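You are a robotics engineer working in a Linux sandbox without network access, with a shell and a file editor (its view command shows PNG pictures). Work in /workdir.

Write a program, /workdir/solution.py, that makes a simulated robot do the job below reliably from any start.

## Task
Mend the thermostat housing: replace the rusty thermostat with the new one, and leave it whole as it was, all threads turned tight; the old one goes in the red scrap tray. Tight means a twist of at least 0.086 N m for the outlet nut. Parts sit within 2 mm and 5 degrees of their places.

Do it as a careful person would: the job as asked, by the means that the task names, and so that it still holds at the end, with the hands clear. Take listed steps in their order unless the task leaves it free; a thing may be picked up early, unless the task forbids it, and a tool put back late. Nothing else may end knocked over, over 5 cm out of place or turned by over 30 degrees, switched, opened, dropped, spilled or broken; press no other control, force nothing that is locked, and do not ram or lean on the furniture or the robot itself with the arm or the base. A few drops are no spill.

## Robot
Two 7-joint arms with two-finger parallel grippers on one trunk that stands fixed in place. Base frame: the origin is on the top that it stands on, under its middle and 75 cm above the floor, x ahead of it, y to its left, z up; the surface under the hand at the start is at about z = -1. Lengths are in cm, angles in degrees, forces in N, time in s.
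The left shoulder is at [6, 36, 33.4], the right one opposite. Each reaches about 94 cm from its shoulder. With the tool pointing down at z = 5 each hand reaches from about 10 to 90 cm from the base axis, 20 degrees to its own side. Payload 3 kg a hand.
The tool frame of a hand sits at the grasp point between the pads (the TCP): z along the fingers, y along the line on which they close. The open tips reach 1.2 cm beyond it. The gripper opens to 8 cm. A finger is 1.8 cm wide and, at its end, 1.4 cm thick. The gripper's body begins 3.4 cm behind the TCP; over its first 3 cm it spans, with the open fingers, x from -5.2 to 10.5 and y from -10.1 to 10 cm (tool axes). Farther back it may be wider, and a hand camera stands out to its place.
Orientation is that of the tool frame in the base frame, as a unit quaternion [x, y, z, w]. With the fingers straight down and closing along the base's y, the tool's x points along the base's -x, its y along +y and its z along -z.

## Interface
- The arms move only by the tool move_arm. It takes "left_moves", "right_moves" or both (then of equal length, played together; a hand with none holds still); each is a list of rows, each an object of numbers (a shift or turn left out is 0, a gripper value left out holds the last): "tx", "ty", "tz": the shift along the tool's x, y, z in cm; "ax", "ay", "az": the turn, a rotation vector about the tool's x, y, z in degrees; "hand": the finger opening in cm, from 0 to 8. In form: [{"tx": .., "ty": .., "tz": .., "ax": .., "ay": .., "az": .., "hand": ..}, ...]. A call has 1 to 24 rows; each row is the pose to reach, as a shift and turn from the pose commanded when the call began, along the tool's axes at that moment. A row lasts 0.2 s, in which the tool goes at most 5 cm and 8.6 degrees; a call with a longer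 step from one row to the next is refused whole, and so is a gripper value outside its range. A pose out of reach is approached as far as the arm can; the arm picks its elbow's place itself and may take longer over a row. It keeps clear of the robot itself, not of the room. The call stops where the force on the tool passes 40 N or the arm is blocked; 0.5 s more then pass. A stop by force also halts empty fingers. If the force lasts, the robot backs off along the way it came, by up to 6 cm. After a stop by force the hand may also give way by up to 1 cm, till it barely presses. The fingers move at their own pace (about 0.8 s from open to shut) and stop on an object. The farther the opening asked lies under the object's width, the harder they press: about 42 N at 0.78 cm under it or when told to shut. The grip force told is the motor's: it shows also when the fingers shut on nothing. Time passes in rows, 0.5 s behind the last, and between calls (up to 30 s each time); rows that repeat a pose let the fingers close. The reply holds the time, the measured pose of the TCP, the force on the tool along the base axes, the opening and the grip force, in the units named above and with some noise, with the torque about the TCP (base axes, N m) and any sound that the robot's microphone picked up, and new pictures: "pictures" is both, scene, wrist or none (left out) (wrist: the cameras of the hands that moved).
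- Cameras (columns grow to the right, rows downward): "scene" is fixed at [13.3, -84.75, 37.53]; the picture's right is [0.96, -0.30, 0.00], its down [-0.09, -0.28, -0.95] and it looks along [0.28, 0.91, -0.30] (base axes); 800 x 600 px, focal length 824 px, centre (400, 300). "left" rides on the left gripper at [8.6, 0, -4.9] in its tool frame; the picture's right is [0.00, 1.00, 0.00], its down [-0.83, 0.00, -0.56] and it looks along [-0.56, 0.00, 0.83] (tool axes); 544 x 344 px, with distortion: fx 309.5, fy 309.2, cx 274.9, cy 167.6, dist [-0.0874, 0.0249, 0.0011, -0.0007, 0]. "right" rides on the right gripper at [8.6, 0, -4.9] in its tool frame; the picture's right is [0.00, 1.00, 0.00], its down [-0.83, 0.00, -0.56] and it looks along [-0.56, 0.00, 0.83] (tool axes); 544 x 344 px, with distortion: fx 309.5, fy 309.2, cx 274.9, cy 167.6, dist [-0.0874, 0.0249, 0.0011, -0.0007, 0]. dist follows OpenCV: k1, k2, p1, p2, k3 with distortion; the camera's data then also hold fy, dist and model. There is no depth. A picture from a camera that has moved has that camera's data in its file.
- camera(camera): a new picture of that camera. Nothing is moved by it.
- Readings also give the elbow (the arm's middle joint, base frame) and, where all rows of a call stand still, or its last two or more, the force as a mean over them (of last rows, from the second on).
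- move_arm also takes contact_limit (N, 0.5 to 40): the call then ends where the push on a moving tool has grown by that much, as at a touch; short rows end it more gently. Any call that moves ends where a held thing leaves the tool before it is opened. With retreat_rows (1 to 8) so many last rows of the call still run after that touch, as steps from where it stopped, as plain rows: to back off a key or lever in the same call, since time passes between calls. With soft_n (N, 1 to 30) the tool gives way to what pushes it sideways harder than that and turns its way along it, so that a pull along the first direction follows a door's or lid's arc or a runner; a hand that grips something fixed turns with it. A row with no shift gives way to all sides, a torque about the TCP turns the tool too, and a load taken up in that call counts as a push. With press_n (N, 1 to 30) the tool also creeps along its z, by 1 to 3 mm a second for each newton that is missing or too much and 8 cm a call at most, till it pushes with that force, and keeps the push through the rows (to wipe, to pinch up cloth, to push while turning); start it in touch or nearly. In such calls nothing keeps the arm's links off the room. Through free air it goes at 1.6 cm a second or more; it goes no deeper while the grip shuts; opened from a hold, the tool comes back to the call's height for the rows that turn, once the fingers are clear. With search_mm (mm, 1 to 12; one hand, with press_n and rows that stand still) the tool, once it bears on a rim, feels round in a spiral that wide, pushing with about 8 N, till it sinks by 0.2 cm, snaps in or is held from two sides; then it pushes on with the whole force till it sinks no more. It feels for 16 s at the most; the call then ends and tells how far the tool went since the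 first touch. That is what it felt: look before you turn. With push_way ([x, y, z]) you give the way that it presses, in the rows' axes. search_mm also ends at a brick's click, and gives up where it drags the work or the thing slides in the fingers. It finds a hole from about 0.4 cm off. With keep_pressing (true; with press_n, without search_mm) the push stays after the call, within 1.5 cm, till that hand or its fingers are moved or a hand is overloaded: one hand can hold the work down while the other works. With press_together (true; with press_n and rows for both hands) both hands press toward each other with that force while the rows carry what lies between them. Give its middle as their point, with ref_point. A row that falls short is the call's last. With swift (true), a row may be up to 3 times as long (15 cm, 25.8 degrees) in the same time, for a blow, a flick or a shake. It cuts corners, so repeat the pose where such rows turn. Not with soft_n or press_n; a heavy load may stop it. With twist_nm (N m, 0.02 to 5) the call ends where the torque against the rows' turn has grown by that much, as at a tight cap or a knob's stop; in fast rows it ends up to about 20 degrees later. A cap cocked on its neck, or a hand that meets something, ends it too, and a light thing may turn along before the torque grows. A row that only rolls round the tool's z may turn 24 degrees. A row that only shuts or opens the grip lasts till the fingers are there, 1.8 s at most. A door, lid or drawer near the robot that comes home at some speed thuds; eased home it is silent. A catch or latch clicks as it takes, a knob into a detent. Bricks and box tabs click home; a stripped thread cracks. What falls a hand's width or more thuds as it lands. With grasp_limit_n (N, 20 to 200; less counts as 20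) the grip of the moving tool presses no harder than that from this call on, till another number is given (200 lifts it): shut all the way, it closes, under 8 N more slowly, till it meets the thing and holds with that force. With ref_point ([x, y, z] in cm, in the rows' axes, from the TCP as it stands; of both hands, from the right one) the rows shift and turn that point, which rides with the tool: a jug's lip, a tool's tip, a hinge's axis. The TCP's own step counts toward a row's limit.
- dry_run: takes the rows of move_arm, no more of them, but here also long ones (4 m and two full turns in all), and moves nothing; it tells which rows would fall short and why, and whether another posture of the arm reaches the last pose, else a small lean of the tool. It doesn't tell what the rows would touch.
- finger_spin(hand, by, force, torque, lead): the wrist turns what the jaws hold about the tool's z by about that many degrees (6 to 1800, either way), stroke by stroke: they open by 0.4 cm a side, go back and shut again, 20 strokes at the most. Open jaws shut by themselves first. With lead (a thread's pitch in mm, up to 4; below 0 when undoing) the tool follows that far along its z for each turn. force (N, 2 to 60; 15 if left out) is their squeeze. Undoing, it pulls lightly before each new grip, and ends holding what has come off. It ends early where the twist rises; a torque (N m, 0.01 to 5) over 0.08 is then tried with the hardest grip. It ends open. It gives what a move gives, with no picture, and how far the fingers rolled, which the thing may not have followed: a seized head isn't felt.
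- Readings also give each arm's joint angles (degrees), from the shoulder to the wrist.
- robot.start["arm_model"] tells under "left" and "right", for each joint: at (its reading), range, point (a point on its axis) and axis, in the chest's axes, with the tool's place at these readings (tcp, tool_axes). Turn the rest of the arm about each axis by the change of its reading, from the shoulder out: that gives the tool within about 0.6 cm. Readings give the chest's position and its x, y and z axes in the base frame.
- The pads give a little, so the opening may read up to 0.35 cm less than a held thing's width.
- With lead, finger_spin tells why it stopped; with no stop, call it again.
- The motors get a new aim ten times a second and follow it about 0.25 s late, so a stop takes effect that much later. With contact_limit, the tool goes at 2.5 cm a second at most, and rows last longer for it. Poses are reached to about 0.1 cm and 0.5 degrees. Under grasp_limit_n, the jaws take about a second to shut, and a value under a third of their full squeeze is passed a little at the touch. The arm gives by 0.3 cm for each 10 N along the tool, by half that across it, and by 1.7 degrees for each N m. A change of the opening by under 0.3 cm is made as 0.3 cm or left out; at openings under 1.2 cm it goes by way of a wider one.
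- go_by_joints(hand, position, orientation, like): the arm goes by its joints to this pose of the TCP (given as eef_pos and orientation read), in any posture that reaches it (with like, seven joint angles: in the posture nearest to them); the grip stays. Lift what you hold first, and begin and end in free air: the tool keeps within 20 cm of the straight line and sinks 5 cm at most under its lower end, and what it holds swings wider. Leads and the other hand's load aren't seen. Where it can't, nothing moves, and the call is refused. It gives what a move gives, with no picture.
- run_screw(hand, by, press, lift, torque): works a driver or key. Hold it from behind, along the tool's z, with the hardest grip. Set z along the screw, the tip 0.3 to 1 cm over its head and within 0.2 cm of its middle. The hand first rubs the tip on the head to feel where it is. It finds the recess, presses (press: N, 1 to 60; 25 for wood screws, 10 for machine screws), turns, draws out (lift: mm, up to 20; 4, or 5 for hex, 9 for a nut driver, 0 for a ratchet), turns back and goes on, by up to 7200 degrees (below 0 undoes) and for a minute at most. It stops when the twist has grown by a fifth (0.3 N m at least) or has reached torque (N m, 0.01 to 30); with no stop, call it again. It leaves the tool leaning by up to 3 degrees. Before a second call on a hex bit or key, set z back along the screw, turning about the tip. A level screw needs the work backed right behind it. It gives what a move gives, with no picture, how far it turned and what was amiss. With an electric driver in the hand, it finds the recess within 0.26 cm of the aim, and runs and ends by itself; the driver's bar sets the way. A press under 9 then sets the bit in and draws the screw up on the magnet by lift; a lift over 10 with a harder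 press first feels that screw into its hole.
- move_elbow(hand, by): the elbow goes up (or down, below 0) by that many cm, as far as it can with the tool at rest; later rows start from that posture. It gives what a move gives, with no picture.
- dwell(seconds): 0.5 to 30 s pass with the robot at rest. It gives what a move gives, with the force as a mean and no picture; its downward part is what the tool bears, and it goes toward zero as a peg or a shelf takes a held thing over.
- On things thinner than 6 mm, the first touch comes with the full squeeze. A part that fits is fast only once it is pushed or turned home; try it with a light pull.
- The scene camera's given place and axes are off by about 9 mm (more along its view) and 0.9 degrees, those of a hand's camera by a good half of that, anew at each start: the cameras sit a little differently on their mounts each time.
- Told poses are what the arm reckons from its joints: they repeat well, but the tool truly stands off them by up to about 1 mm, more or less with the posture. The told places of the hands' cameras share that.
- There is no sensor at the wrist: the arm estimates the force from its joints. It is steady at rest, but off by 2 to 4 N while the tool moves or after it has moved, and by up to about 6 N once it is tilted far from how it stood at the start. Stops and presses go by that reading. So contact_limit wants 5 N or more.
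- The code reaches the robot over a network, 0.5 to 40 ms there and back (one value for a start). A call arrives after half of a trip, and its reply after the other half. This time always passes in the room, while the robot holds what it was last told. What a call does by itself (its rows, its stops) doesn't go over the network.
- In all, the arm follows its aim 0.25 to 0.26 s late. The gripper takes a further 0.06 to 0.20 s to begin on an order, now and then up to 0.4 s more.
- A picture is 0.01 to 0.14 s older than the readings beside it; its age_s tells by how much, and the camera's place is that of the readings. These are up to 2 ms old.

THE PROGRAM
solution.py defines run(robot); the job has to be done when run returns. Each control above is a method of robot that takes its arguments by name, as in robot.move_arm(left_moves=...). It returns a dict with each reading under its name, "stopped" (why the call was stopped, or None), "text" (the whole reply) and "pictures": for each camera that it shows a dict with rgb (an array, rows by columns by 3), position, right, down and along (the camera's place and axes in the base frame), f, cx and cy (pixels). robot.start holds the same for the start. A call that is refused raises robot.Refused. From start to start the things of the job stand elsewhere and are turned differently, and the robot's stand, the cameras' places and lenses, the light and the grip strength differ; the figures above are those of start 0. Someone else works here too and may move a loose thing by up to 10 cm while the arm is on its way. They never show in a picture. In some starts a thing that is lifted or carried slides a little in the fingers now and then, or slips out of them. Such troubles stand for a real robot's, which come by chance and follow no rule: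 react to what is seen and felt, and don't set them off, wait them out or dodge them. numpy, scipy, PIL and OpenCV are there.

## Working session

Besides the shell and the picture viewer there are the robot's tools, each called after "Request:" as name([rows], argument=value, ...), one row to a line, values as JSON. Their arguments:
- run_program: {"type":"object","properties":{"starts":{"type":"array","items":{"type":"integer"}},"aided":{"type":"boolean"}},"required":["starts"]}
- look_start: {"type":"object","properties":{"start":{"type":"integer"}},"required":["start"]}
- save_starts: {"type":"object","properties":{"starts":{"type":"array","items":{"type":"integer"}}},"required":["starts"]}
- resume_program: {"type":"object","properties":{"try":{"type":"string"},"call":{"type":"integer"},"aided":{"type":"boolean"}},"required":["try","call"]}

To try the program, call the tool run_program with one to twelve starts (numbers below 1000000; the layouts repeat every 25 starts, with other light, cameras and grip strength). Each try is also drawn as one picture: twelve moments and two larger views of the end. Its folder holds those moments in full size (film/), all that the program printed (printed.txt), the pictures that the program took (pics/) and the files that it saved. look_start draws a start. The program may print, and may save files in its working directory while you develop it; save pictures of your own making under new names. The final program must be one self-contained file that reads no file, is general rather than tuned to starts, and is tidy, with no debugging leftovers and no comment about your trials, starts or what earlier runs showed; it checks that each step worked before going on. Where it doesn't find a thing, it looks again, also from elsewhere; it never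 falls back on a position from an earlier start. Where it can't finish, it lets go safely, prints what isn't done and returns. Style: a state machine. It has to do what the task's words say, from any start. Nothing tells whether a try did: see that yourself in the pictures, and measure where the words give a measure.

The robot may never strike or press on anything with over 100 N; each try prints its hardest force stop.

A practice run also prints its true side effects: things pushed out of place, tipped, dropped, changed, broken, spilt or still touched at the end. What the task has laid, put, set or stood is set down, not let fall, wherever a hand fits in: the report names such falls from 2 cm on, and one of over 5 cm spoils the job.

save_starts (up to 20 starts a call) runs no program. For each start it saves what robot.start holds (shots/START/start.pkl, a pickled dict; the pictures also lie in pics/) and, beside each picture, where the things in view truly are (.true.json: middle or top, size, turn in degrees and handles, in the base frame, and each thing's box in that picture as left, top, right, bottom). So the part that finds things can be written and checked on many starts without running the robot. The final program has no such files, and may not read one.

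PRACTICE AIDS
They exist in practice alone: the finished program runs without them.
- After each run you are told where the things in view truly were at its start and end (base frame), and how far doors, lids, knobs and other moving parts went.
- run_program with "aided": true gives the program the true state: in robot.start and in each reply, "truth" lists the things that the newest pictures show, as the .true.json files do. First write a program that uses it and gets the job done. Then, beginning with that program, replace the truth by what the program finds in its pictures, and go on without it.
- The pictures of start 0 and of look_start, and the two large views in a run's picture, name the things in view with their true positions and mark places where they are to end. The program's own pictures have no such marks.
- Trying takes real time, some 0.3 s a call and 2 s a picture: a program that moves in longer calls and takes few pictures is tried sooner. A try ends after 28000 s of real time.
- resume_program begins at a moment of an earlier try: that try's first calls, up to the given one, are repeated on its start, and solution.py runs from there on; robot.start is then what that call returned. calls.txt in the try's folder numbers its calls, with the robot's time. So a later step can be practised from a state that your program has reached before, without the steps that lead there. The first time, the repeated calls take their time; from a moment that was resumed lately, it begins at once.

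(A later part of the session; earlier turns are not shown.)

```bash
cd /workdir && cp solution.py /tmp/final_v60.py && rm -rf /tmp/src_v60 && cp -r src /tmp/src_v60 && ls -lt dev | head -40 && cat dev/log.py && grep -n -v "move_arm$\|go_by_joints$\|camera$\|dry_run$" runs/060_start2015/calls.txt | head; ls runs | tail -60 | tr '\n' ' '
```

```text
total 556
-rw-r--r-- 1 agent agent    526 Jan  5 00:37 seated.py
-rw-r--r-- 1 agent agent   7591 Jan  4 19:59 log.py
-rw-r--r-- 1 agent agent   9405 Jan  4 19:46 sim.py
-rw-r--r-- 1 agent agent    160 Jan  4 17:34 p1.py
-rwxr-xr-x 1 agent agent    434 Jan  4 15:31 sum.sh
-rwxr-xr-x 1 agent agent    258 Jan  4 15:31 dr.sh
-rw-r--r-- 1 agent agent   1102 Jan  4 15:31 drop.py
-rw-r--r-- 1 agent agent    511 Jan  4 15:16 sv.py
-rwxr-xr-x 1 agent agent    601 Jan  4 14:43 batch.sh
-rw-r--r-- 1 agent agent 397736 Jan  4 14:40 bases.pkl
-rw-r--r-- 1 agent agent   3502 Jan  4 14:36 off.py
-rw-r--r-- 1 agent agent   1688 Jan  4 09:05 e14.py
-rw-r--r-- 1 agent agent    658 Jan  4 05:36 p2.py
-rwxr-xr-x 1 agent agent    267 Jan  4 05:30 tr.sh
-rw-r--r-- 1 agent agent    578 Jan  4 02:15 z.py
-rw-r--r-- 1 agent agent    485 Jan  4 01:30 v.py
-rw-r--r-- 1 agent agent    176 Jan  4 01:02 mount0.npy
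-rw-r--r-- 1 agent agent   1247 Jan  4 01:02 dims.json
-rw-r--r-- 1 agent agent   3300 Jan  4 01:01 geofit.py
-rw-r--r-- 1 agent agent   3696 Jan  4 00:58 geo.py
-rw-r--r-- 1 agent agent   1225 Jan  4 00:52 e13.py
-rw-r--r-- 1 agent agent   1060 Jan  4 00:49 e12.py
-rw-r--r-- 1 agent agent   3063 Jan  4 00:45 e11.py
-rw-r--r-- 1 agent agent   1365 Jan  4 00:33 e10.py
-rw-r--r-- 1 agent agent   2780 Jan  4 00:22 e8.py
-rw-r--r-- 1 agent agent    618 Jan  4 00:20 e9.py
-rw-r--r-- 1 agent agent   3353 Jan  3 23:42 e7.py
-rw-r--r-- 1 agent agent   1424 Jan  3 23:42 aid.py
-rw-r--r-- 1 agent agent   1870 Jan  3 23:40 kin0.py
-rw-r--r-- 1 agent agent   1982 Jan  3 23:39 e6.py
-rw-r--r-- 1 agent agent   3080 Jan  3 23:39 layouts.py
-rw-r--r-- 1 agent agent   3073 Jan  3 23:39 layouts.json
-rw-r--r-- 1 agent agent    679 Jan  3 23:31 e5.py
-rw-r--r-- 1 agent agent   4141 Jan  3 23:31 base0.py
-rw-r--r-- 1 agent agent    812 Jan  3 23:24 e4.py
-rw-r--r-- 1 agent agent    857 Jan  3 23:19 e3.py
-rw-r--r-- 1 agent agent    671 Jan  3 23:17 e2.py
-rw-r--r-- 1 agent agent   1133 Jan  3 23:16 e1.py


# ================================================================ development layer
import pickle, time, os, traceback, functools
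cv2.setNumThreads(1)
np.set_printoptions(precision=2, suppress=True, linewidth=220)
RESUME = None
def PATCH(job): pass
class Proxy:
    def __init__(s, robot): s.r, s.start, s.Refused, s.n, s.clock, s.truth = robot, robot.start, robot.Refused, 0, 0, []
    def __getattr__(s, name):
        def call(**kw):
            s.n += 1
            rep = getattr(s.r, name)(**kw)
            s.clock = rep.get('clock', s.clock)
            if rep.get('truth'): s.truth = rep['truth']
            if name in ('move_arm', 'go_by_joints'):
                ex = ' | '.join(l for l in rep['text'].split('\n') if not l.startswith(('clock', 'left', 'right', 'chest')))
                if rep['stopped'] or 'sound' in ex.lower() or 'hear' in ex.lower(): say('!!', name, ex[:300])
            if name == 'dry_run' and 'fall short' in rep['text']: say('dry:', rep['text'][:160].replace('\n', ' '))
            return rep
        return call
NUT_IN_JAWS = np.array([[-1, 0, 0, 0], [0, 1, 0, 0], [0, 0, -1, 1.5], [0, 0, 0, 1.0]])
P = None; DEPTH = 0; LOOKS = []
def say(*a): print(f'{P.n:4d} {P.clock:6.0f}', ' ' * DEPTH, *[round(float(x), 2) if isinstance(x, float) else x for x in a], flush=True)
NAMES = {'housing': 'thermostat housing', 'outlet': 'water outlet', 'nut': 'outlet nut', 'scrap tray': 'red scrap tray'}
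def truth_of(thing, frame=None):
    frame = thing.frame if frame is None else frame
    T = [np.array([*t.get('centre', t.get('top')), t['yaw'], t.get('tilt', 0)]) for t in P.truth if t['name'] == NAMES.get(thing.name, thing.name)]
    if not T: return ''
    t = min(T, key=lambda t: np.linalg.norm(t[:3] - frame[:3, 3]))
    mid = {'housing': (-.63, -.43, 4.2), 'outlet': (1.25, 0, 3), 'nut': (0, 0, .55), 'scrap tray': (0, 0, 1.5), 'leaflet': (9.65, 0, 13.25)}.get(thing.name, (0, 0, 2.08))
    return f'err {carried(frame, np.array(mid)) - t[:3]} {wrap(bearing(frame[:, 0]) - t[3] - 90, thing.period):.1f} tilt {t[4]:.0f}'
def trace(cls, name, after=None, before=None):
    f = getattr(cls, name) if cls else globals()[name]
    @functools.wraps(f)
    def g(*a, **k):
        global DEPTH
        if before: say(name, *before(*a, **k))
        DEPTH += 1
        try: r = f(*a, **k)
        except Trouble as e:
            if not getattr(e, 'told', 0): e.told = 1; say('TROUBLE in', name, e, *LAST.pop('cost', []))
            raise
        finally: DEPTH -= 1
        if after:
            out = after(r, *a, **k)
            if out is not None: say(name, *out)
        return r
    if cls: setattr(cls, name, g)
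    else: globals()[name] = g
LAST = {}
def _al(r, pics, thing, *a, **k): LAST['share'], LAST['frame'] = r, thing.frame
trace(None, 'align', _al)
trace(None, 'spot', lambda r, p, t, *a, **k: (t.name, r, t.place, t.yaw, t.lean, truth_of(t)))
trace(None, 'tumble', lambda r, p, t, o, place, table: (t.name, r, 'at', place, t.place, 'lean', t.lean, 'way', bearing(t.frame[:, 2]), truth_of(t)))
trace(None, 'likely_places', lambda r, p, t, *a: (t.name, len(p), *r[:4], 'true', *[(x.get('centre', x.get('top')), x.get('tilt', 0)) for x in P.truth if x['name'] == NAMES.get(t.name, t.name)]))
trace(None, 'seat_camera', lambda r, p: (p[0].arm.side, p[0].arm.mount[:3]))
def _look(r, b, *a):
    LOOKS.append(dict(n=P.n, side=r.arm.side, frame=r.arm.frame, gap=r.arm.gap, mount=r.arm.mount, colour=r.arm.table_colour, truth=P.truth, joints=[x.joints for x in b.arms],
                      things=[(t.name, t.frame, [(q.name, f) for q, f in t.parts.items()]) for t in b.around(None)], held=bool(b.held)))
trace(Bench, 'look', _look)
trace(Bench, 'sees', lambda r, b, t, *p: (t.name, r, LAST['share'], t.place, t.yaw, truth_of(t)))
_rt = Bench.rate
def _rate(b, arm, *a, **k):
    LAST['in'] = LAST.get('in', 0) + 1
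    r = _rt(b, arm, *a, **k)
    LAST['in'] -= 1
    if not LAST['in']: LAST.setdefault('cost', []).append(f'{arm.side[0]}{r[0].min():.0f}')
    return r
Bench.rate = _rate
trace(Bench, 'approach', lambda r, b, tasks, *a, **k: (b.arm.side, b.arm.pose, 'cost', *LAST.pop('cost'), 'q', b.arm.joints.round()))
trace(Bench, 'take_up', before=lambda b, arm: (arm.side,))
trace(Bench, 'calibrate', lambda r, b, t: (LAST['share'], b.arm.mount[:3], np.degrees(b.arm.mount[3:]), t.place, truth_of(t)))
trace(Arm, 'settle', lambda r, a, pose, tol: (a.position - pose[:3], wrap(pose_of(a.frame) - pose)[3:], 'F', a.force))
trace(Fitter, 'grasp', lambda r, b, part: (part.name, b.arm.gap, b.arm.reply[b.arm.side + '_grasp_force'], b.hold[:3, 3], 'F', b.arm.force))
def _hold(r, b, pic):
    f = np.linalg.inv(b.arm.frame) @ LAST['frame']
    return (b.held.name, LAST['share'], 'gap', b.arm.gap, 'fit', f[:3, 3], Rotation.from_matrix(f[:3, :3] @ LAST['hold'][:3, :3].T).as_rotvec(degrees=True).round(1), 'hold', LAST['hold'][:3, 3], 'SLID' if b.hold is not LAST['hold'] else '', truth_of(b.held))
_ch = Fitter.check_hold
def _ch2(b, pic):
    LAST['hold'] = b.hold
    return _ch(b, pic)
Fitter.check_hold = _ch2
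trace(Fitter, 'check_hold', _hold)
def _move(r, a, *path, **k):
    if k.get('step', 9) <= 0.2: return (a.position - a.pose[:3], 'F', a.force, a.gap)
trace(Arm, 'go', _move)
def _play(r, a, poses, openings=None, **k):
    if len(poses) == 1 and openings is None: LAST.setdefault('steps', []).append(f'{a.gap * 100 - 100:.0f}/{a.twist * 100:.0f}')
trace(Arm, 'play', _play)
trace(Fitter, 'is_threaded', lambda r, b, h: (r, LAST['share'], carried(LAST['frame'], within(h.frame, b.arm.pose[:3])) - b.arm.pose[:3], np.degrees(np.arccos(min(LAST['frame'][2, 2], 1)))))
trace(Fitter, 'sits', lambda r, b, part, pic: (part.name, r, LAST['share'], carried(part.frame - b.frame(part), part.corners.mean(0)), part.lean, truth_of(part, b.frame(part))))
trace(Fitter, 'finds_seated', lambda r, b, part, *a: (part.name, r))
def _pt(r, arm, a, b):
    n = Thing('nut', NUT, arm.frame @ NUT_IN_JAWS, 60)
    return (b - a, r, *LAST.pop('steps', [])[-26:], truth_of(n), 'hyaw', [t['yaw'] for t in P.truth if 'housing' in t['name']])
_wr = wrench_nut
def wrench_nut(*a, **k):
    LAST.pop('steps', 0)
    return _wr(*a, **k)
trace(None, 'wrench_nut', _pt)
trace(None, 'plan_view', lambda r, p, pts, paints: (int((r[0] > .4).sum()), r[0].max()) if paints == ['rust'] else None)
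class Saver(pickle.Pickler):
    def persistent_id(s, o): return 'robot' if o is P else o.__name__ if isinstance(o, type) and globals().get(o.__name__) is o and o.__name__ != 'Counter' else None
class Loader(pickle.Unpickler):
    def persistent_load(s, i): return P if i == 'robot' else globals()[i]
def _state(state):
    def before(job):
        with open(f'ck{P.n}.pkl', 'wb') as f: Saver(f).dump((job, state.name))
        pickle.dump(LOOKS, open('looks.pkl', 'wb'))
        return ('=========', f'cpu {time.process_time():.0f}')
    return before
for _s in State:
    if hasattr(Job, _s.name.lower()) and _s.name != 'CHOOSE': trace(Job, _s.name.lower(), before=_state(_s))
_run = run
def run(robot):
    global P
    P = Proxy(robot)
    try:
        if RESUME:
            P.n = RESUME[1]
            job, name = Loader(open(f'/workdir/runs/{RESUME[0]}/ck{RESUME[1]}.pkl', 'rb')).load()
            PATCH(job)
            job.work(State[name])
        else: _run(P)
    except Exception: print(traceback.format_exc()[-1500:])
    pickle.dump(LOOKS, open('looks.pkl', 'wb'))
    say('END')
_print = print
def print(*a, flush=False):
    with open('log.txt', 'a') as f: _print(*a, file=f)
    if not flush and a[0].startswith(('Done', 'Not', 'Trace')): _print(*a)
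055_start702 055_start704 055_start705 055_start708 055_start710 055_start711 055_start713 055_start715 055_start718 055_start720 055_start722 056_start800 056_start801 056_start803 056_start806 056_start808 056_start809 056_start811 056_start814 056_start816 056_start819 056_start821 056_start822 057_start900 057_start902 057_start904 057_start906 057_start909 057_start911 057_start913 057_start915 057_start917 057_start919 057_start921 057_start923 058_start900 059_start1001 059_start1003 059_start1005 059_start1008 059_start1010 059_start1012 059_start1014 059_start1016 059_start1018 059_start1020 059_start1022 059_start1024 060_start2000 060_start2002 060_start2004 060_start2006 060_start2009 060_start2011 060_start2013 060_start2015 060_start2017 060_start2019 060_start2021 060_start2023 
```

```bash
cd /workdir && wc -l src/*.py && grep -l "passed its limit" runs/*/log.txt | while read f; do echo $f $(grep -o "passed its limit at [0-9]* N" $f | tr '\n' ' ' | sed 's/passed its limit at//g'); done
```

```text
   16 src/a_head.py
  155 src/b_kin.py
  146 src/c_arm.py
  153 src/d_solid.py
   56 src/e_parts.py
  295 src/f_see.py
  374 src/g_bench.py
  425 src/h_hand.py
  363 src/i_job.py
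 1983 total
runs/022_start3/log.txt 40 N 40 N 40 N 40 N 40 N 40 N
runs/028_start6/log.txt 40 N 40 N 40 N 40 N 40 N 40 N 52 N 52 N 52 N 40 N 40 N 40 N 56 N 56 N 56 N 46 N 46 N 46 N 52 N 52 N 52 N 40 N 40 N 40 N 48 N 48 N 48 N
runs/028_start8/log.txt 40 N 40 N 40 N
runs/029_start6/log.txt 44 N 44 N 44 N 44 N
runs/034_start211/log.txt 40 N 40 N 40 N 57 N 57 N 57 N 40 N 40 N 40 N 42 N 42 N 42 N 61 N 61 N 61 N 40 N 40 N 40 N 43 N 43 N 43 N
runs/034_start216/log.txt 40 N 40 N 40 N
runs/034_start217/log.txt 79 N 79 N 79 N
runs/038_start300/log.txt 43 N
runs/038_start306/log.txt 93 N 93 N 93 N 40 N 40 N 40 N 118 N 118 N 118 N 94 N 94 N 94 N 94 N 94 N 94 N 42 N 42 N 42 N 97 N 97 N 97 N 89 N 89 N 89 N 109 N 109 N 109 N
runs/038_start308/log.txt 42 N
runs/042_start411/log.txt 40 N 40 N 40 N
runs/042_start414/log.txt 64 N 64 N 64 N
runs/051_start504/log.txt 53 N 53 N 53 N
runs/051_start513/log.txt 42 N
runs/052_start621/log.txt 44 N 44 N 44 N
runs/055_start700/log.txt 42 N
runs/055_start702/log.txt 40 N 40 N 40 N
runs/055_start713/log.txt 40 N
runs/055_start715/log.txt 47 N 47 N 47 N 56 N 56 N 56 N 111 N 111 N 111 N 40 N 40 N 40 N 47 N 47 N 47 N
runs/056_start808/log.txt 49 N 49 N 49 N 46 N 46 N 46 N
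runs/056_start809/log.txt 45 N 45 N 45 N 51 N 51 N 51 N 42 N 40 N 44 N 44 N 44 N 53 N 53 N 53 N 52 N 52 N 52 N
runs/056_start822/log.txt 40 N
runs/057_start900/log.txt 68 N 68 N 68 N
runs/057_start913/log.txt 40 N 40 N 40 N
```

```bash
cd /workdir && cat src/c_arm.py; for r in 034_start217 042_start414 051_start504 052_start621 057_start900 058_start900; do echo "== $r"; n=$(grep -n "passed its limit" runs/$r/log.txt | head -1 | cut -d: -f1); [ -n "$n" ] && sed -n "$((n-9)),$((n+1))p" runs/$r/log.txt | sed "s,head pan[^|]*| ,,; s,; the commanded.*,,; s,  *, ,g" | cut -c1-190; done
```

```text
# ---------------------------------------------------------------- driving one arm

class Trouble(Exception):
    """A step did not work."""


class OutOfReach(Trouble):
    """No hand gets to where a step needs it."""


class Bump(Trouble):
    """An arm has met something."""


def raised(pose, by):
    return np.add(pose, (0, 0, by, 0, 0))


def turned(pose, by):
    return np.add(pose, (0, 0, 0, by, 0))


def subdivide(path, step, turn):
    """The poses after the first one along a path, no more than step and turn apart."""
    poses = []
    for a, b in zip(path[:-1], path[1:]):
        change = np.subtract(b, a)
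        count = max(np.linalg.norm(change[:3]) / step, np.linalg.norm(change[3:]) / turn)
        poses += list(np.linspace(a, b, 1 + max(1, int(np.ceil(count - 1e-6))))[1:])
    return poses


class Arm:
    """One arm: its newest readings and the pose it was last told to take."""

    def __init__(self, robot, side):
        self.robot, self.side, self.sign = robot, side, SIDES[side]
        self.mount, self.calibrated, self.table_colour = np.zeros(6), False, None
        self.read(robot.start)
        self.adopt()

    def read(self, reply):
        self.reply = reply
        self.position = np.array(reply[self.side + '_eef_pos'])
        self.axes = Rotation.from_quat(reply[self.side + '_orientation']).as_matrix()
        self.frame = np.vstack([np.column_stack([self.axes, self.position]), (0, 0, 0, 1)])
        self.joints = np.array(reply[self.side + '_joint angles'])
        self.gap = reply[self.side + '_finger_gap']
        self.force = np.array(reply[self.side + '_wrist_force'])
        self.twist = reply[self.side + '_ft_torque'][2]
        return reply['stopped']

    def stands_at(self, pose, distance, angle):
        miss = Rotation.from_matrix(self.axes.T @ tool_axes(pose)).magnitude()
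        return np.linalg.norm(self.position - pose[:3]) < distance and np.degrees(miss) < angle

    def adopt(self):
        """Go on from where the tool stands."""
        self.aim = self.position, self.axes
        self.pose = pose_of(self.frame)

    def rows(self, poses):
        position, axes = self.aim
        rows, before = [], np.zeros(3)
        for pose in poses:
            turn = Rotation.from_matrix(axes.T @ tool_axes(pose)).as_rotvec(degrees=True)
            long_way = turn * (1 - 360 / max(np.linalg.norm(turn), 1e-9))
            before = min(turn, long_way, key=lambda option: np.linalg.norm(option - before))
            values = [*(axes.T @ (pose[:3] - position)), *before]
            rows.append(dict(zip(('tx', 'ty', 'tz', 'ax', 'ay', 'az'), (round(float(v), 4) for v in values))))
        return rows

    def play(self, poses, openings=None, **options):
        """Go through the poses, a row each. Returns why the arm stopped, or None."""
        for first in range(0, len(poses), 24):
            part = np.array(poses[first:first + 24])
            rows = self.rows(part)
            for row, opening in zip(rows, (openings or [])[first:]):
                row['hand'] = float(opening)
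            stopped = self.read(self.robot.move_arm(**{self.side + '_moves': rows}, **options))
            if not stopped and not self.stands_at(part[-1], 1.5, 4.0):
                stopped = 'fell short'
            if stopped:
                self.adopt()
                return stopped
            self.pose = part[-1]
            self.aim = self.pose[:3], tool_axes(self.pose)
        return None

    def go(self, *path, opening=None, step=3.0, turn=7.5, **options):
        """Go along a path by so many cm and degrees a row. Returns why the arm stopped, or None."""
        path = np.array([self.pose, *path])
        path[1:, 3] -= 360 * np.round((path[1, 3] - path[0, 3]) / 360)
        poses = subdivide(path, step, turn)
        return self.play(poses, None if opening is None else [opening] * len(poses), **options)

    def move(self, *path, **options):
        """Go along a path on which nothing is expected to stop the tool."""
        self.complain(self.go(*path, **options))

    def strive(self, pose, **options):
        """Go toward a pose as far as the arm reaches."""
        stopped = self.go(pose, **options)
        if stopped and 'force' in stopped:
            self.complain(stopped)

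    def complain(self, stopped):
        if stopped:
            raise (Bump if 'force' in stopped else Trouble)(f'the {self.side} arm stopped: {stopped}')

    def lower(self, pose, step=0.5):
        """Go down to a pose slowly, ready to stop at a touch."""
        self.move(pose, step=step, contact_limit=14)

    def settle(self, pose, tolerance):
        """Go to a pose in free air and take out what the tool misses it by."""
        self.move(pose, step=1.0)
        for _ in range(8):
            miss = self.position - pose[:3]
            if np.linalg.norm(miss * (1, 1, 0.4)) < tolerance and self.stands_at(pose, 1.0, 0.6):
                break
            self.aim = self.aim[0] + 0.6 * miss, self.aim[1] if self.stands_at(pose, 1.0, 0.6) else self.axes
            self.move(pose)

    def jaws(self, opening, limit=200):
        self.move(self.pose, opening=opening, grasp_limit_n=limit)
        return self.gap

    def reaches(self, path):
        try:
            reply = self.robot.dry_run(**{self.side + '_moves': self.rows(path)})
        except self.robot.Refused:
            return False
        return 'fall short' not in reply['text']

    def take_posture(self, joints):
        """Go to these joint angles through free air, in stages if they are far off."""
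        for stage in np.linspace(self.joints, joints, 2 + int(abs(joints - self.joints)[:6].max() / 110))[1:]:
            tool = link_frames(stage, self.side)[7]
            stopped = self.read(self.robot.go_by_joints(
                hand=self.side, position=tool[:3, 3].tolist(), like=stage.tolist(),
                orientation=Rotation.from_matrix(tool[:3, :3]).as_quat().tolist()))
            self.adopt()
            self.complain(stopped)
== 034_start217
 820 1332 go [-0.02 0.03 0.54] F [-1.4 -5.4 12.5] 1.24
 825 1337 go [-0.05 0.06 0.08] F [1.7 3.8 0.2] 1.24
 827 1339 wrench_nut -60 0.0 err [-0.05 -0.09 -0.12] -29.4 tilt 0 hyaw [-119.0]
 828 1339 sees housing True 0.91 [26.08 11.35 -0.22] -29.26 err [ 0.02 -0.02 0.08] -0.3 tilt 0
 831 1344 go [-0.06 -0.02 0.53] F [ 0. -5.3 14.4] 1.24
 836 1348 go [-0.09 0.08 0.09] F [-2.5 0.5 2.7] 1.24
 838 1350 wrench_nut -60 0.0 err [-0.06 -0.06 -0.04] -29.4 tilt 0 hyaw [-120.0]
 839 1350 sees housing True 0.92 [26.07 11.35 -0.22] -29.34 err [ 0.01 -0.01 0.08] 0.7 tilt 0
 842 1355 go [-0.07 0.02 0.52] F [-2.1 -5.5 13.6] 1.24
 844 1357 !! move_arm stops so far: 1, the hardest at 79 N | stopped in row 2 (right hand): the force on the tool passed its limit at 79 N (the readings are from after the stop)
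 844 1357 TROUBLE in wrench_nut the right arm stopped: stopped in row 2 (right hand): the force on the tool passed its limit at 79 N (the readings are from after the stop)
== 042_start414
 753 1207 go [ 0.04 -0.02 0.45] F [-2.1 6. 16.6] 1.23
 760 1212 go [0.03 0.01 0.03] F [3.5 0. 0.2] 1.82
 761 1213 wrench_nut -60 None 23/15 23/20 23/18 23/18 23/32 23/1 hyaw []
 762 1213 sees housing True 0.83 [26.26 0.19 -0.52] -34.17 
 765 1217 go [0.01 0. 0.46] F [-1.7 5.9 17.9] 1.23
 772 1223 go [0.03 0.02 0.05] F [ 0.4 -0.2 0.1] 1.82
 773 1224 wrench_nut -60 None 23/19 23/6 23/10 23/-13 23/14 23/12 hyaw []
 774 1224 sees housing True 0.83 [26.26 0.2 -0.52] -34.19 
 777 1228 go [0.06 0.04 0.43] F [-2.5 5.2 16.8] 1.23
 780 1230 !! move_arm stops so far: 1, the hardest at 64 N | stopped in row 1 (left hand): the force on the tool passed its limit at 64 N (the readings are from after the stop)
 780 1230 TROUBLE in wrench_nut the left arm stopped: stopped in row 1 (left hand): the force on the tool passed its limit at 64 N (the readings are from after the stop)
== 051_start504
1305 1940 approach left [ 52.17 -26.87 27.75 -100. 0. ] cost l4 l2 r3 q [ 48. 52. 12. 47. -9. 81. -43.]
1307 1940 TROUBLE in approach no hand gets there l102 l103 r2
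1307 1940 tumble nut 0.0 at [ 50.77 -34.86 4.9 ] [ 50.77 -34.86 4.53] lean 0.0 way 0.0 err [ 4.27 -2.56 -2.42] -28.0 tilt 0
1307 1940 take_up left
1314 1956 approach left [ 41.74 14.72 27.79 -50. 0. ] cost l15 l7 r8 l2 q [ 45. -19. -14. 147. -6. 52. -14.]
1316 1956 TROUBLE in approach no hand gets there l166 l159 r172
1316 1956 TROUBLE in approach no hand gets there l161 l167 r157
1316 1956 take_up left
1324 1974 approach left [ 39.52 32.04 24.47 -65. 0. ] cost l19 l1 r4 l130 q [ 35. -35. -31. 162. -22. 51. -41.]
1329 1982 !! move_arm stops so far: 1, the hardest at 53 N | stopped in row 24 (left hand): the force on the tool passed its limit at 53 N (the readings are from after the stop)
1329 1982 TROUBLE in approach the left arm stopped: stopped in row 24 (left hand): the force on the tool passed its limit at 53 N (the readings are from after the stop)
== 052_start621
 33 46 sees housing True 0.83 [22.48 -8.36 -0.27] -21.9 
 33 46 calibrate 0.85 [-0.23 -0.05 -0.29] [-0.37 -0.11 -0.69] [22.39 -8.22 -0.37] 
 33 46 undo_nut ========= cpu 5
 36 49 approach left [ 27.05 -10.03 13.33 -201.23 0. ] cost l2 r3 l1 q [ 49. 13. 16. 136. -7. 32. -131.]
 37 49 sees housing True 0.8 [22.38 -8.24 -0.37] -21.23 
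 39 51 sees housing True 0.9 [22.37 -8.21 -0.37] -21.22 
 41 53 settle [ 0.07 0.01 -0.02] [0.12 0.25] F [-0.2 0. 1.3]
 43 55 settle [0.05 0.03 0.02] [0.12 0.25] F [-2.6 -0.1 0.8]
 47 60 go [0.07 0.01 0.47] F [-3.9 3.5 9.4] 1.23
 48 61 !! move_arm stops so far: 1, the hardest at 44 N | stopped in row 1 (left hand): the force on the tool passed its limit at 44 N (the readings are from after the stop)
 48 61 TROUBLE in wrench_nut the left arm stopped: stopped in row 1 (left hand): the force on the tool passed its limit at 44 N (the readings are from after the stop)
== 057_start900
 660 1083 go [-0.03 -0.03 0.48] F [ 1.5 3.9 10.1] 1.22
 667 1088 go [-0. 0.02 0.04] F [ 3.5 -0.4 0.2] 1.84
 668 1089 wrench_nut -60 None 22/-18 22/-19 22/-13 22/5 22/-10 22/8 hyaw []
 669 1089 sees housing True 0.86 [24.95 -8.86 -0.7 ] 4.79 
 672 1094 go [ 0.02 -0.01 0.52] F [2. 3.2 9.7] 1.22
 679 1099 go [-0. 0. 0.08] F [ 3.8 -1.9 -0.3] 1.82
 680 1100 wrench_nut -60 None 22/3 22/0 22/5 22/6 22/-5 22/6 hyaw []
 681 1100 sees housing True 0.85 [24.97 -8.84 -0.7 ] 4.66 
 684 1105 go [-0.02 -0.04 0.49] F [ 1.4 4. 12.4] 1.22
 687 1107 !! move_arm stops so far: 1, the hardest at 68 N | stopped in row 1 (left hand): the force on the tool passed its limit at 68 N (the readings are from after the stop)
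 687 1107 TROUBLE in wrench_nut the left arm stopped: stopped in row 1 (left hand): the force on the tool passed its limit at 68 N (the readings are from after the stop)
== 058_start900grep: runs/058_start900/log.txt: No such file or directory
```

```bash
cd /workdir && ls -d runs/04[3-9]* runs/05[0348]* | tr '\n' ' '; echo; for r in runs/04[3-9]_* runs/058_start900; do echo "== $r"; wc -l $r/solution.py | cut -d' ' -f1; head -c 900 $r/printed.txt; done 2>/dev/null | head -120
```

```text
runs/043_start414 runs/044_start414 runs/045_start414 runs/046_start414 runs/047_start414 runs/048_start414 runs/049_start409 runs/050_start409 runs/053_start622 runs/054_start622 runs/058_start900 
== runs/043_start414
9
1229.4 [26.64, 5.25, 8.4] [-0.5, 8.3, 19.1] [-0.11, 0.25, 0.06] 1.23 [14.1, 6.1, 38.2, 161.0, -15.3, 14.2, -16.8] None
1230.1 [26.64, 5.24, 8.4] [-1.6, 7.8, 19.4] [0.02, 0.28, 0.1] 1.23 [14.0, 6.1, 38.3, 160.9, -15.8, 14.3, -17.8] None
1230.8 [26.65, 5.24, 8.4] [-1.3, 8.2, 18.4] [-0.07, 0.16, 0.16] 1.23 [13.4, 6.2, 38.8, 161.0, -15.2, 14.3, -19.8] None
1231.6 [26.65, 5.23, 8.4] [-1.7, 7.7, 18.8] [0.02, 0.11, 0.24] 1.23 [13.4, 6.2, 38.8, 160.9, -15.7, 14.4, -20.6] None
1232.4 [26.66, 5.22, 8.39] [0.0, 9.1, 19.1] [-0.01, 0.16, 0.12] 1.23 [12.9, 6.3, 39.3, 160.9, -15.5, 14.3, -22.5] None
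1233.1 [26.66, 5.2, 8.4] [1.9, 7.1, 17.1] [-0.15, 0.32, 0.29] 1.23 [12.9, 6.3, 39.3, 160.8, -16.2, 14.4, -23.3] None
1233.8 [26.68, 5.17, 8.39] [0.7, 5.4, 17.5] [-0.02, 0.29, 0.32] 1.23 [12.2, 6.4, 40.0, 160.9, -15.6, 14.3, -25.7] None
1234.5 [26.68, 5.17, 8.38] [1.4, 5.5, 16.3] [-0.04, 0.22, 0.42] 1.23 [12== runs/044_start414
10
1229.4 [26.64, 5.25, 8.4] [-0.5, 8.3, 19.1] 0.06 1.23 
1230.1 [26.66, 5.18, 8.39] [-0.9, 8.2, 18.7] 0.28 1.23 
1230.8 [26.67, 5.15, 8.39] [-1.7, 3.8, 18.7] 0.32 1.26 
1231.8 [26.63, 5.05, 8.37] [-1.6, 2.3, 17.5] 0.52 1.34 
1232.5 [26.64, 5.03, 8.37] [-3.3, 1.1, 18.5] 0.16 1.26 
1233.2 [26.65, 5.05, 8.37] [2.2, 1.7, 13.9] 0.21 1.23 
1234.0 [26.66, 5.05, 8.37] [3.2, 2.3, 14.4] 0.19 1.23 
1234.7 [26.65, 5.03, 8.37] [-0.6, 0.8, 15.4] 0.4 1.23 
1235.4 [26.64, 5.02, 8.37] [-2.8, -0.7, 16.3] 0.38 1.26 
1236.2 [26.61, 5.0, 8.37] [-0.2, -1.8, 15.7] 0.16 1.34 
1236.9 [26.65, 5.05, 8.37] [-0.7, 0.3, 16.0] 0.12 1.26 
1237.6 [26.65, 5.03, 8.37] [2.1, 1.6, 15.5] 0.05 1.23 
1238.3 [26.67, 5.03, 8.37] [2.6, 3.0, 13.9] -0.16 1.23 
== runs/045_start414
15
-83.67629851300234 1229.4 [26.64, 5.25, 8.4] [-0.5, 8.3, 19.1] 0.06 1.23 
0 -63 -83 1230.2 [26.58, 5.19, 8.39] [-0.6, -1.1, 3.7] -0.06 1.23 the force on the tool passed its limit at 78 N (the readings are from after the stop); the commanded
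0 -98 -85 1231.2 [26.61, 5.17, 8.4] [-0.2, -0.4, 2.1] 0.11 1.23 the force on the tool changed by as much as was asked; the commanded pose now lies on the row's line
1 -61 -82 1232.1 [26.6, 5.17, 8.4] [1.0, 0.3, 2.0] 0.03 1.23 the force on the tool changed by as much as was asked; the commanded pose now lies on the row's line
1 -98 -83 1233.0 [26.6, 5.16, 8.4] [-0.1, 0.4, 0.8] 0.15 1.23 the force on the tool changed by as much as was asked; the commanded pose now lies on the row's line
2 -62 -83 1233.9 [26.61, 5.14, 8.41] [4.1, -1.8, -0.1] 0.15 1.23 the force on the tool changed by as much as was asked; the commanded pose now lies on the row's line
2 -== runs/046_start414
14
-83.7 1256.0 ['-83.4/12', '-83.5/14', '-83.0/17', '-83.2/12', '-83.0/15'] [-125.0, -125.0, 7.0, 30.0]
-78 1282.6 ['-77.7/14', '-77.1/14', '-78.0/20', '-77.2/9', '-77.8/21'] [-125.0, -125.0, 12.0, 30.0]
-70 1309.2 ['-69.2/14', '-69.9/12', '-69.3/14', '-69.3/18', '-69.6/15'] [-125.0, -125.0, 20.0, 30.0]
-80 1335.9 ['-79.6/12', '-79.5/17', '-79.5/12', '-79.3/16', '-79.3/16'] [-125.0, -125.0, 11.0, 30.0]
-82 1363.4 ['-81.8/18', '-81.2/16', '-81.8/15', '-81.6/2!row 24 76 N ', '-81.4/14'] [-124.0, -124.0, 9.0, 30.0]
-83.7 1390.0 ['-83.1/14', '-83.2/17', '-83.4/13', '-83.0/17', '-83.3/11'] [-124.0, -124.0, 6.0, 30.0]
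-85 1416.6 ['-84.5/13', '-84.5/12', '-84.5/13', '-84.7/13', '-84.2/12'] [-124.0, -124.0, 6.0, 30.0]
-87 1443.2 ['-86.6/16', '-86.5/14', '-86.7/18', '-86.3/13', '-86.7/17'] [-124.0, -124.0, 3.0, 30.0]
-90 1469.8 ['-89.5/14', '-89.4/10', '-89.5/17', '-89.4/16', '-89.6/16'] [-124.0, -== runs/047_start414
14
fast 1263.2 -83/2!row 2 (78 N  -83/2!row 6 (40 N  -92/9 -92/8 -92/10 -87/5!row 22 118 N -91/11 -92/16 [-125.0, -125.0, -2.0, 30.0] [26.76, 4.99, 8.06]
stop 1290.3 -85/13 -84/13 -84/1!row 5 (81 N  -84/2!row 1 (70 N  -81/1!row 10 66 N  -83/2!row 13 60 N  -84/14 -85/-0!row 16 111 N [-125.0, -124.0, 5.0, 30.0] [26.78, 4.97, 8.05]
fast 1326.6 -85/2!row 13 44 N  -91/15 -92/12 -83/2!row 23 63 N  -85/0!row 17 66 N  -92/14 -92/15 -88/1!row 14 66 N  [-125.0, -124.0, 3.0, 30.0] [26.89, 4.84, 8.06]
stop 1364.5 -84/14 -84/13 -84/13 -84/2!row 8 (82 N  -84/14 -84/12 -84/3!row 18 50 N  -84/9 [-125.0, -124.0, 6.0, 30.0] [26.94, 4.83, 8.06]
fast0 1407.1 -92/6 -92/-1 -92/4 -92/5 -92/1 -92/3 -92/6 -92/-0 [-126.0, -124.0, -2.0, 30.0] [26.94, 4.82, 8.07]
== runs/048_start414
16
0 1292.3 -0 -0 1 0 -0 0!-84 63 N  -0 -1 0 1 1 0 [-126.0, -126.0, -1.0, 30.0] [26.52, 5.15, 8.39]
4 1356.8 4 1 5 5 1!-87 81 N  1 2!-90 60 N  2 2!-87 85 N  1!-90 50 N  1 2 [-128.0, -128.0, 1.0, 30.0] [26.38, 5.12, 8.38]
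7 1418.9 2!-90 44 N  5 4 3!-90 82 N  2 4 5 5 8 5 4!-90 110 N 0 [-129.0, -128.0, 2.0, 30.0] [26.26, 4.88, 8.41]
Traceback (most recent call last):
  File "solution.py", line 15, in run
    out.append(f"{r['left_wrist_force'][2]:.0f}"+((f'!{yaw(r):.0f} '+r['stopped'].split(' at ')[1][:5]) if r['stopped'] else ''))
                                                                     ~~~~~~~~~~~~~~~~~~~~~~~~~~^^^
IndexError: list index out of range
== runs/049_start409
19
12 114.5 9 11 12 13 11 11 12 11 13 10 [-99.0, -96.0, -99.0, -99.0] [27.65, -12.03, 8.08]
12 168.3 14 11 12 13 12 13 12 13 10 14 [-99.0, -96.0, -99.0, -99.0] [27.61, -12.07, 8.08]
== runs/058_start900
23
[22.1, -4.79, 8.25] [-85.0, -149.0, 45.0, 30.0]
spanner1.34 1.21 36.0 1 -0 1 0 1 2 1 1 1 0 -1 0 0 0 0 -0 [-104.0, -167.0, 61.0, 30.0] [-105.0, -168.0, 21.0, 30.0] [22.09, -4.76, 8.24]
pinch 1.26 17.4 1 1 2 0 0 1 0 0 -0 1 2 1 3 4 4 -0 [-105.0, -168.0, 57.0, 30.0] [-106.0, -169.0, 24.0, 30.0] [22.13, -4.78, 8.34]
squeeze20 1.24 17.0 1 0 0 1 1 0 3 2 4 4 5 2 4 3 4 4 [-107.0, -169.0, 56.0, 30.0] [-107.0, -170.0, 24.0, 30.0] [22.12, -4.76, 8.25]
squeeze28 1.21 24.5 -0 1 4 4 2 4 4 4 3 2 3 3 3 4 4 3 [-107.0, -170.0, 56.0, 30.0] [-108.0, -171.0, 25.0, 30.0] [22.11, -4.71, 8.23]
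spanner1.30 1.38 0.2 1 -1 1 1 1 1 1 0 1 1 1 1 1 -1 -1 -0 [-93.0, -156.0, 73.0, 30.0] [-94.0, -156.0, 72.0, 30.0] [22.12, -4.84, 8.22]
```

```bash
cd /workdir && for r in 045 046 047 048; do echo "=== $r"; cat runs/${r}_start414/solution.py; cut -c1-330 runs/${r}_start414/printed.txt | head -24; done; cat runs/058_start900/solution.py; sed -n 1,56p src/e_parts.py
```

```text
=== 045
import numpy as np
def run(robot):
    r=robot.start
    rng=np.random.default_rng(1)
    def show(r,*a): print(*a, r['clock'], r['left_eef_pos'], r['left_wrist_force'], r['left_ft_torque'][2], r['left_finger_gap'], (r['stopped'] or '')[30:130])
    def yaw(r):
        x,y,_,_=r['left_orientation']; return -2*np.degrees(np.arctan2(x,y))
    show(r,yaw(r)); n=0
    for cyc in range(100):
        for to in [-60-rng.uniform(0,5),-92-rng.uniform(0,6)]:
            d=yaw(r)-to
            dz=(17-r['left_wrist_force'][2])*0.02
            r=robot.move_arm(left_moves=[dict(az=d*k/3,tz=dz) for k in (1,2,3)],contact_limit=10)
            if cyc<1 or cyc==99 or r['stopped']: show(r,cyc,round(to),round(yaw(r))); n+=1
            if n>12: return
-83.67629851300234 1229.4 [26.64, 5.25, 8.4] [-0.5, 8.3, 19.1] 0.06 1.23 
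0 -63 -83 1230.2 [26.58, 5.19, 8.39] [-0.6, -1.1, 3.7] -0.06 1.23 the force on the tool passed its limit at 78 N (the readings are from after the stop); the commanded
0 -98 -85 1231.2 [26.61, 5.17, 8.4] [-0.2, -0.4, 2.1] 0.11 1.23 the force on the tool changed by as much as was asked; the commanded pose now lies on the row's line
1 -61 -82 1232.1 [26.6, 5.17, 8.4] [1.0, 0.3, 2.0] 0.03 1.23 the force on the tool changed by as much as was asked; the commanded pose now lies on the row's line
1 -98 -83 1233.0 [26.6, 5.16, 8.4] [-0.1, 0.4, 0.8] 0.15 1.23 the force on the tool changed by as much as was asked; the commanded pose now lies on the row's line
2 -62 -83 1233.9 [26.61, 5.14, 8.41] [4.1, -1.8, -0.1] 0.15 1.23 the force on the tool changed by as much as was asked; the commanded pose now lies on the row's line
2 -95 -84 1234.9 [26.58, 5.15, 8.37] [-1.2, -0.1, 1.5] 0.25 1.23 the force on the tool changed by as much as was asked; the commanded pose now lies on the row's line
3 -64 -80 1235.9 [26.58, 5.15, 8.37] [1.2, -0.1, 1.2] 0.09 1.23 the force on the tool changed by as much as was asked; the commanded pose now lies on the row's line
3 -94 -81 1236.8 [26.53, 5.12, 8.36] [-0.5, 0.4, -0.2] 0.09 1.26 the force on the tool changed by as much as was asked; the commanded pose now lies on the row's line
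4 -63 -80 1237.7 [26.54, 5.13, 8.36] [2.1, 0.0, 0.1] 0.12 1.26 the force on the tool changed by as much as was asked; the commanded pose now lies on the row's line
4 -92 -80 1238.6 [26.49, 5.16, 8.27] [-0.5, -0.2, -0.9] 0.07 1.26 the force on the tool changed by as much as was asked; the commanded pose now lies on the row's line
5 -64 -77 1239.6 [26.51, 5.17, 8.25] [0.4, -0.1, 1.3] 0.14 1.26 the force on the tool changed by as much as was asked; the commanded pose now lies on the row's line
5 -95 -79 1240.5 [26.48, 5.17, 8.23] [-0.4, 1.4, -0.3] 0.39 1.26 the force on the tool changed by as much as was asked; the commanded pose now lies on the row's line
6 -62 -78 1241.4 [26.47, 5.17, 8.23] [0.7, -0.2, 0.0] 0.08 1.26 the force on the tool changed by as much as was asked; the commanded pose now lies on the row's line
=== 046
import numpy as np
def run(robot):
    r=robot.start
    def yaw(r):
        x,y,_,_=r['left_orientation']; return -2*np.degrees(np.arctan2(x,y))
    def nut(r): return [t['yaw'] for t in robot.camera(camera='left')['truth'] if t['name'] in ('outlet nut','thermostat housing')]
    for mid in (-83.7,-78,-70,-80,-82,-83.7,-85,-87,-90):
        out=[]
        for k in range(5):
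            dz=(15-r['left_wrist_force'][2])*0.025
            d=yaw(r)-mid
            r=robot.move_arm(left_moves=[dict(az=d*min(1,(i+1)/3)+1.0*np.sin(i*np.pi/6),tz=dz*min(1,(i+1)/3)) for i in range(24)])
            out.append(f"{yaw(r):.1f}/{r['left_wrist_force'][2]:.0f}"+(('!'+r['stopped'][11:18]+r['stopped'].split(' at ')[1][:5]) if r['stopped'] else ''))
        print(mid,r['clock'],out,nut(r))
-83.7 1256.0 ['-83.4/12', '-83.5/14', '-83.0/17', '-83.2/12', '-83.0/15'] [-125.0, -125.0, 7.0, 30.0]
-78 1282.6 ['-77.7/14', '-77.1/14', '-78.0/20', '-77.2/9', '-77.8/21'] [-125.0, -125.0, 12.0, 30.0]
-70 1309.2 ['-69.2/14', '-69.9/12', '-69.3/14', '-69.3/18', '-69.6/15'] [-125.0, -125.0, 20.0, 30.0]
-80 1335.9 ['-79.6/12', '-79.5/17', '-79.5/12', '-79.3/16', '-79.3/16'] [-125.0, -125.0, 11.0, 30.0]
-82 1363.4 ['-81.8/18', '-81.2/16', '-81.8/15', '-81.6/2!row 24 76 N ', '-81.4/14'] [-124.0, -124.0, 9.0, 30.0]
-83.7 1390.0 ['-83.1/14', '-83.2/17', '-83.4/13', '-83.0/17', '-83.3/11'] [-124.0, -124.0, 6.0, 30.0]
-85 1416.6 ['-84.5/13', '-84.5/12', '-84.5/13', '-84.7/13', '-84.2/12'] [-124.0, -124.0, 6.0, 30.0]
-87 1443.2 ['-86.6/16', '-86.5/14', '-86.7/18', '-86.3/13', '-86.7/17'] [-124.0, -124.0, 3.0, 30.0]
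-90 1469.8 ['-89.5/14', '-89.4/10', '-89.5/17', '-89.4/16', '-89.6/16'] [-124.0, -124.0, 0.0, 30.0]
=== 047
import numpy as np
def run(robot):
    r=robot.start
    def yaw(r):
        x,y,_,_=r['left_orientation']; return -2*np.degrees(np.arctan2(x,y))
    def nut(r): return [t['yaw'] for t in robot.camera(camera='left')['truth'] if t['name'] in ('outlet nut','thermostat housing')]
    for name,seq,press in (('fast',[-78,-64,-78,-92]*6,15),('stop',[-74,-74,-84,-84,-84,-84,-92,-84]*3,15),('fast',[-78,-64,-78,-92]*6,15),('stop',[-74,-74,-82,-82,-82,-82,-92,-84]*3,15),('fast0',[-78,-64,-78,-92]*6,3)):
        out=[]
        for k in range(8):
            dz=(press-r['left_wrist_force'][2])*0.02
            y=yaw(r)
            r=robot.move_arm(left_moves=[dict(az=y-a,tz=dz*min(1,(i+1)/3)) for i,a in enumerate(seq)])
            out.append(f"{yaw(r):.0f}/{r['left_wrist_force'][2]:.0f}"+(('!'+r['stopped'][11:18]+r['stopped'].split(' at ')[1][:5]) if r['stopped'] else ''))
        print(name,r['clock'],*out,nut(r),r['left_eef_pos'])
fast 1263.2 -83/2!row 2 (78 N  -83/2!row 6 (40 N  -92/9 -92/8 -92/10 -87/5!row 22 118 N -91/11 -92/16 [-125.0, -125.0, -2.0, 30.0] [26.76, 4.99, 8.06]
stop 1290.3 -85/13 -84/13 -84/1!row 5 (81 N  -84/2!row 1 (70 N  -81/1!row 10 66 N  -83/2!row 13 60 N  -84/14 -85/-0!row 16 111 N [-125.0, -124.0, 5.0, 30.0] [26.78, 4.97, 8.05]
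fast 1326.6 -85/2!row 13 44 N  -91/15 -92/12 -83/2!row 23 63 N  -85/0!row 17 66 N  -92/14 -92/15 -88/1!row 14 66 N  [-125.0, -124.0, 3.0, 30.0] [26.89, 4.84, 8.06]
stop 1364.5 -84/14 -84/13 -84/13 -84/2!row 8 (82 N  -84/14 -84/12 -84/3!row 18 50 N  -84/9 [-125.0, -124.0, 6.0, 30.0] [26.94, 4.83, 8.06]
fast0 1407.1 -92/6 -92/-1 -92/4 -92/5 -92/1 -92/3 -92/6 -92/-0 [-126.0, -124.0, -2.0, 30.0] [26.94, 4.82, 8.07]
=== 048
import numpy as np
def run(robot):
    r=robot.start
    def yaw(r):
        x,y,_,_=r['left_orientation']; return -2*np.degrees(np.arctan2(x,y))
    def nut(r): return [t['yaw'] for t in robot.camera(camera='left')['truth'] if t['name'] in ('outlet nut','thermostat housing')]
    seq=[-78,-64,-78,-92]*6
    for press in (0,4,7,10,13):
        out=[]
        for k in range(3): r=robot.move_arm(left_moves=[dict(tz=(press-r['left_wrist_force'][2])*0.02)])
        for k in range(12):
            dz=(press-r['left_wrist_force'][2])*0.01
            y=yaw(r)
            r=robot.move_arm(left_moves=[dict(az=y-a,tz=dz*min(1,(i+1)/3)) for i,a in enumerate(seq)])
            out.append(f"{r['left_wrist_force'][2]:.0f}"+((f'!{yaw(r):.0f} '+r['stopped'].split(' at ')[1][:5]) if r['stopped'] else ''))
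        print(press,r['clock'],*out,nut(r),r['left_eef_pos'])
0 1292.3 -0 -0 1 0 -0 0!-84 63 N  -0 -1 0 1 1 0 [-126.0, -126.0, -1.0, 30.0] [26.52, 5.15, 8.39]
4 1356.8 4 1 5 5 1!-87 81 N  1 2!-90 60 N  2 2!-87 85 N  1!-90 50 N  1 2 [-128.0, -128.0, 1.0, 30.0] [26.38, 5.12, 8.38]
7 1418.9 2!-90 44 N  5 4 3!-90 82 N  2 4 5 5 8 5 4!-90 110 N 0 [-129.0, -128.0, 2.0, 30.0] [26.26, 4.88, 8.41]
Traceback (most recent call last):
  File "solution.py", line 15, in run
    out.append(f"{r['left_wrist_force'][2]:.0f}"+((f'!{yaw(r):.0f} '+r['stopped'].split(' at ')[1][:5]) if r['stopped'] else ''))
                                                                     ~~~~~~~~~~~~~~~~~~~~~~~~~~^^^
IndexError: list index out of range
import numpy as np
def run(robot):
    r=robot.start
    S='left' if r['left_finger_gap']<1.5 else 'right'
    def yaw(r):
        x,y,_,_=r[S+'_orientation']; return -2*np.degrees(np.arctan2(x,y))
    y0=yaw(r)-10
    rel=lambda r:(yaw(r)-y0+180)%360-180
    def nut(): return [t['yaw'] for t in robot.camera(camera=S)['truth'] if t['name'] in ('outlet nut','thermostat housing')]
    def mv(rows,**k): return robot.move_arm(**{S+'_moves':rows},**k)
    print(r[S+'_eef_pos'],nut())
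    r=mv([dict(tz=-0.45)])
    P=np.array(r[S+'_eef_pos'])
    for name,hand,lim,amp in (('spanner1.34',1.34,200,20),('pinch',1.1,200,16),('squeeze20',0,20,16),('squeeze28',0,28,16),('spanner1.30',1.30,200,20)):
        r=mv([dict(az=rel(r)-5)]*2)
        r=mv([dict(hand=1.85)],grasp_limit_n=200); r=mv([dict(tz=r[S+'_eef_pos'][2]-P[2])]); r=mv([dict(hand=hand)],grasp_limit_n=lim)
        out=[]
        for k in range(16):
            y=rel(r)
            r=mv([dict(az=y-a) for a in [5,5-amp,5,5+amp]*6])
            out.append(f"{r[S+'_wrist_force'][2]:.0f}"+((f'!{rel(r):.0f} '+r['stopped'].split(' at ')[-1][:5]) if r['stopped'] else ''))
        a=nut(); y=rel(r); r=mv([dict(az=y-a) for a in [5,5-amp]])
        print(name,r[S+'_finger_gap'],r[S+'_grasp_force'],*out,a,nut(),r[S+'_eef_pos'])


STUD_ANGLES = np.array([0.0, 120.0, 240.0])
STUDS = 5.0 * heading(STUD_ANGLES)
THERMOSTAT_SEAT, OUTLET_SEAT, NUT_SEAT, STUD_TOP = 2.2, 5.2, 7.2, 8.3
PITCH, THREAD_FLATS = 0.125, 36
TRAY_FLOOR = 0.4
NUT_PINCH, NUT_SLACK = 1.1, 1.85
NUT_RESTS = (0, 98, 180)
ROUND = 1


def webs(paint, zs):
    corners = block(paint, (3.3, 4.3), (-0.3, 0.3), zs).corners
    return [Solid(paint, corners @ turn_z(angle).T, crisp=False) for angle in STUD_ANGLES]


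def thermostat_solids(metal, rubber):
    return [post(metal, (1.4, 0), (1.4, 2.6), crisp=False), post(rubber, (2.7, 2.6), (2.7, 2.83), sides=36),
            post(metal, (2.37, 2.83), (2.37, 2.85), sides=36), post(metal, (1.0, 2.83), (1.0, 3.9), (0.82, 4.1))]


def tray_walls(distance, half_length, angles):
    corners = [(distance + radius * x, side * (half_length + radius * y), z)
               for radius, z in ((0.6, 0), (1.2, 3)) for x, y in heading([0, 30, 60]) for side in (1, -1)]
    return [Solid('red', corners @ turn_z(angle).T) for angle in angles]


def finger_solids(gap):
    solids = []
    for ys in np.outer([1, -1], gap / 2 + np.array([0, 0.4, 0.94, 1.43, 2.2])):
        solids += [block('black', (-0.87, 0.87), ys[:2], (-3, 1), crisp=False),
                   block('black', (-0.87, 0.87), ys[1:3], (-3, 1)), block('grey', (-0.87, 0.87), ys[2:4], (-0.6, 1)),
                   block('grey', (-1, 1), ys[2::2], (-3, -0.6), crisp=False)]
    return solids


HOUSING = [block('black', (-4.4, 6.1), (-6.4, 6.4), (0, 0.6), crisp=False),
           block('grey', (-4.5, 6.2), (-6.5, 6.5), (0.6, 0.65)), post('grey', (3.47, 0.65), (3.47, 4.8), sides=36),
           *(Solid('grey', [(*3.47 * heading(first + angle), z) for angle in range(0, 61, 10) for z in (4.8, 5.2)])
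             for first in range(0, 360, 60)),
           spout('grey', (1.41, 3), (1.41, 7.5), angle=180, height=2.8),
           spout('grey', (0.9, 3), (0.9, 8), angle=-60, height=2.8),
           spout('brass', (1.0, 3.3), (1.0, 4.6), angle=60, height=2.8, crisp=False),
           spout('green', (0.75, 4.6), (0.75, 6.62), angle=60, height=2.8), *webs('grey', (0.65, 4.8)),
           *(post('grey', (0.92, 0.65), (0.92, 5.2), at=stud) for stud in STUDS),
           *(post('grey', (0.39, 5.2), (0.39, 8.1), (0.26, STUD_TOP), at=stud, sides=16) for stud in STUDS)]
OUTLET = [post('black', (3.49, 0), (3.49, 0.6), sides=36), post('black', (2.45, 0.6), (2.45, 1.7)),
          post('black', (1.6, 1.7), (1.6, 5.5)), post('black', (1.71, 5.5), (1.59, 6)), *webs('black', (0, 1.2)),
          *(post('black', (0.92, 0), (0.92, 2), at=stud) for stud in STUDS)]
NUT = [post('brass', (0.8, 0), (0.85, 0.12)),
       Solid('brass', np.vstack([rings([(0.75, 0.12), (0.75, 1.0)], 6), rings([(0.62, 1.1)], 18)]))]
TRAY = [block('red', (-6.6, 6.6), (-4.6, 4.6), (0, TRAY_FLOOR), crisp=False),
        *tray_walls(6.3, 4.3, (0, 180)), *tray_walls(4.3, 6.3, (90, 270))]
LEAFLET = [Solid('print', [(x, y, z) for y in (-21, 21) for x, z in ((0, 0), (0.3, 0), (13.6, 26.5))]),
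           block('print', (0.3, 19.3), (-21, 21), (0, 0.3), crisp=False)]
```

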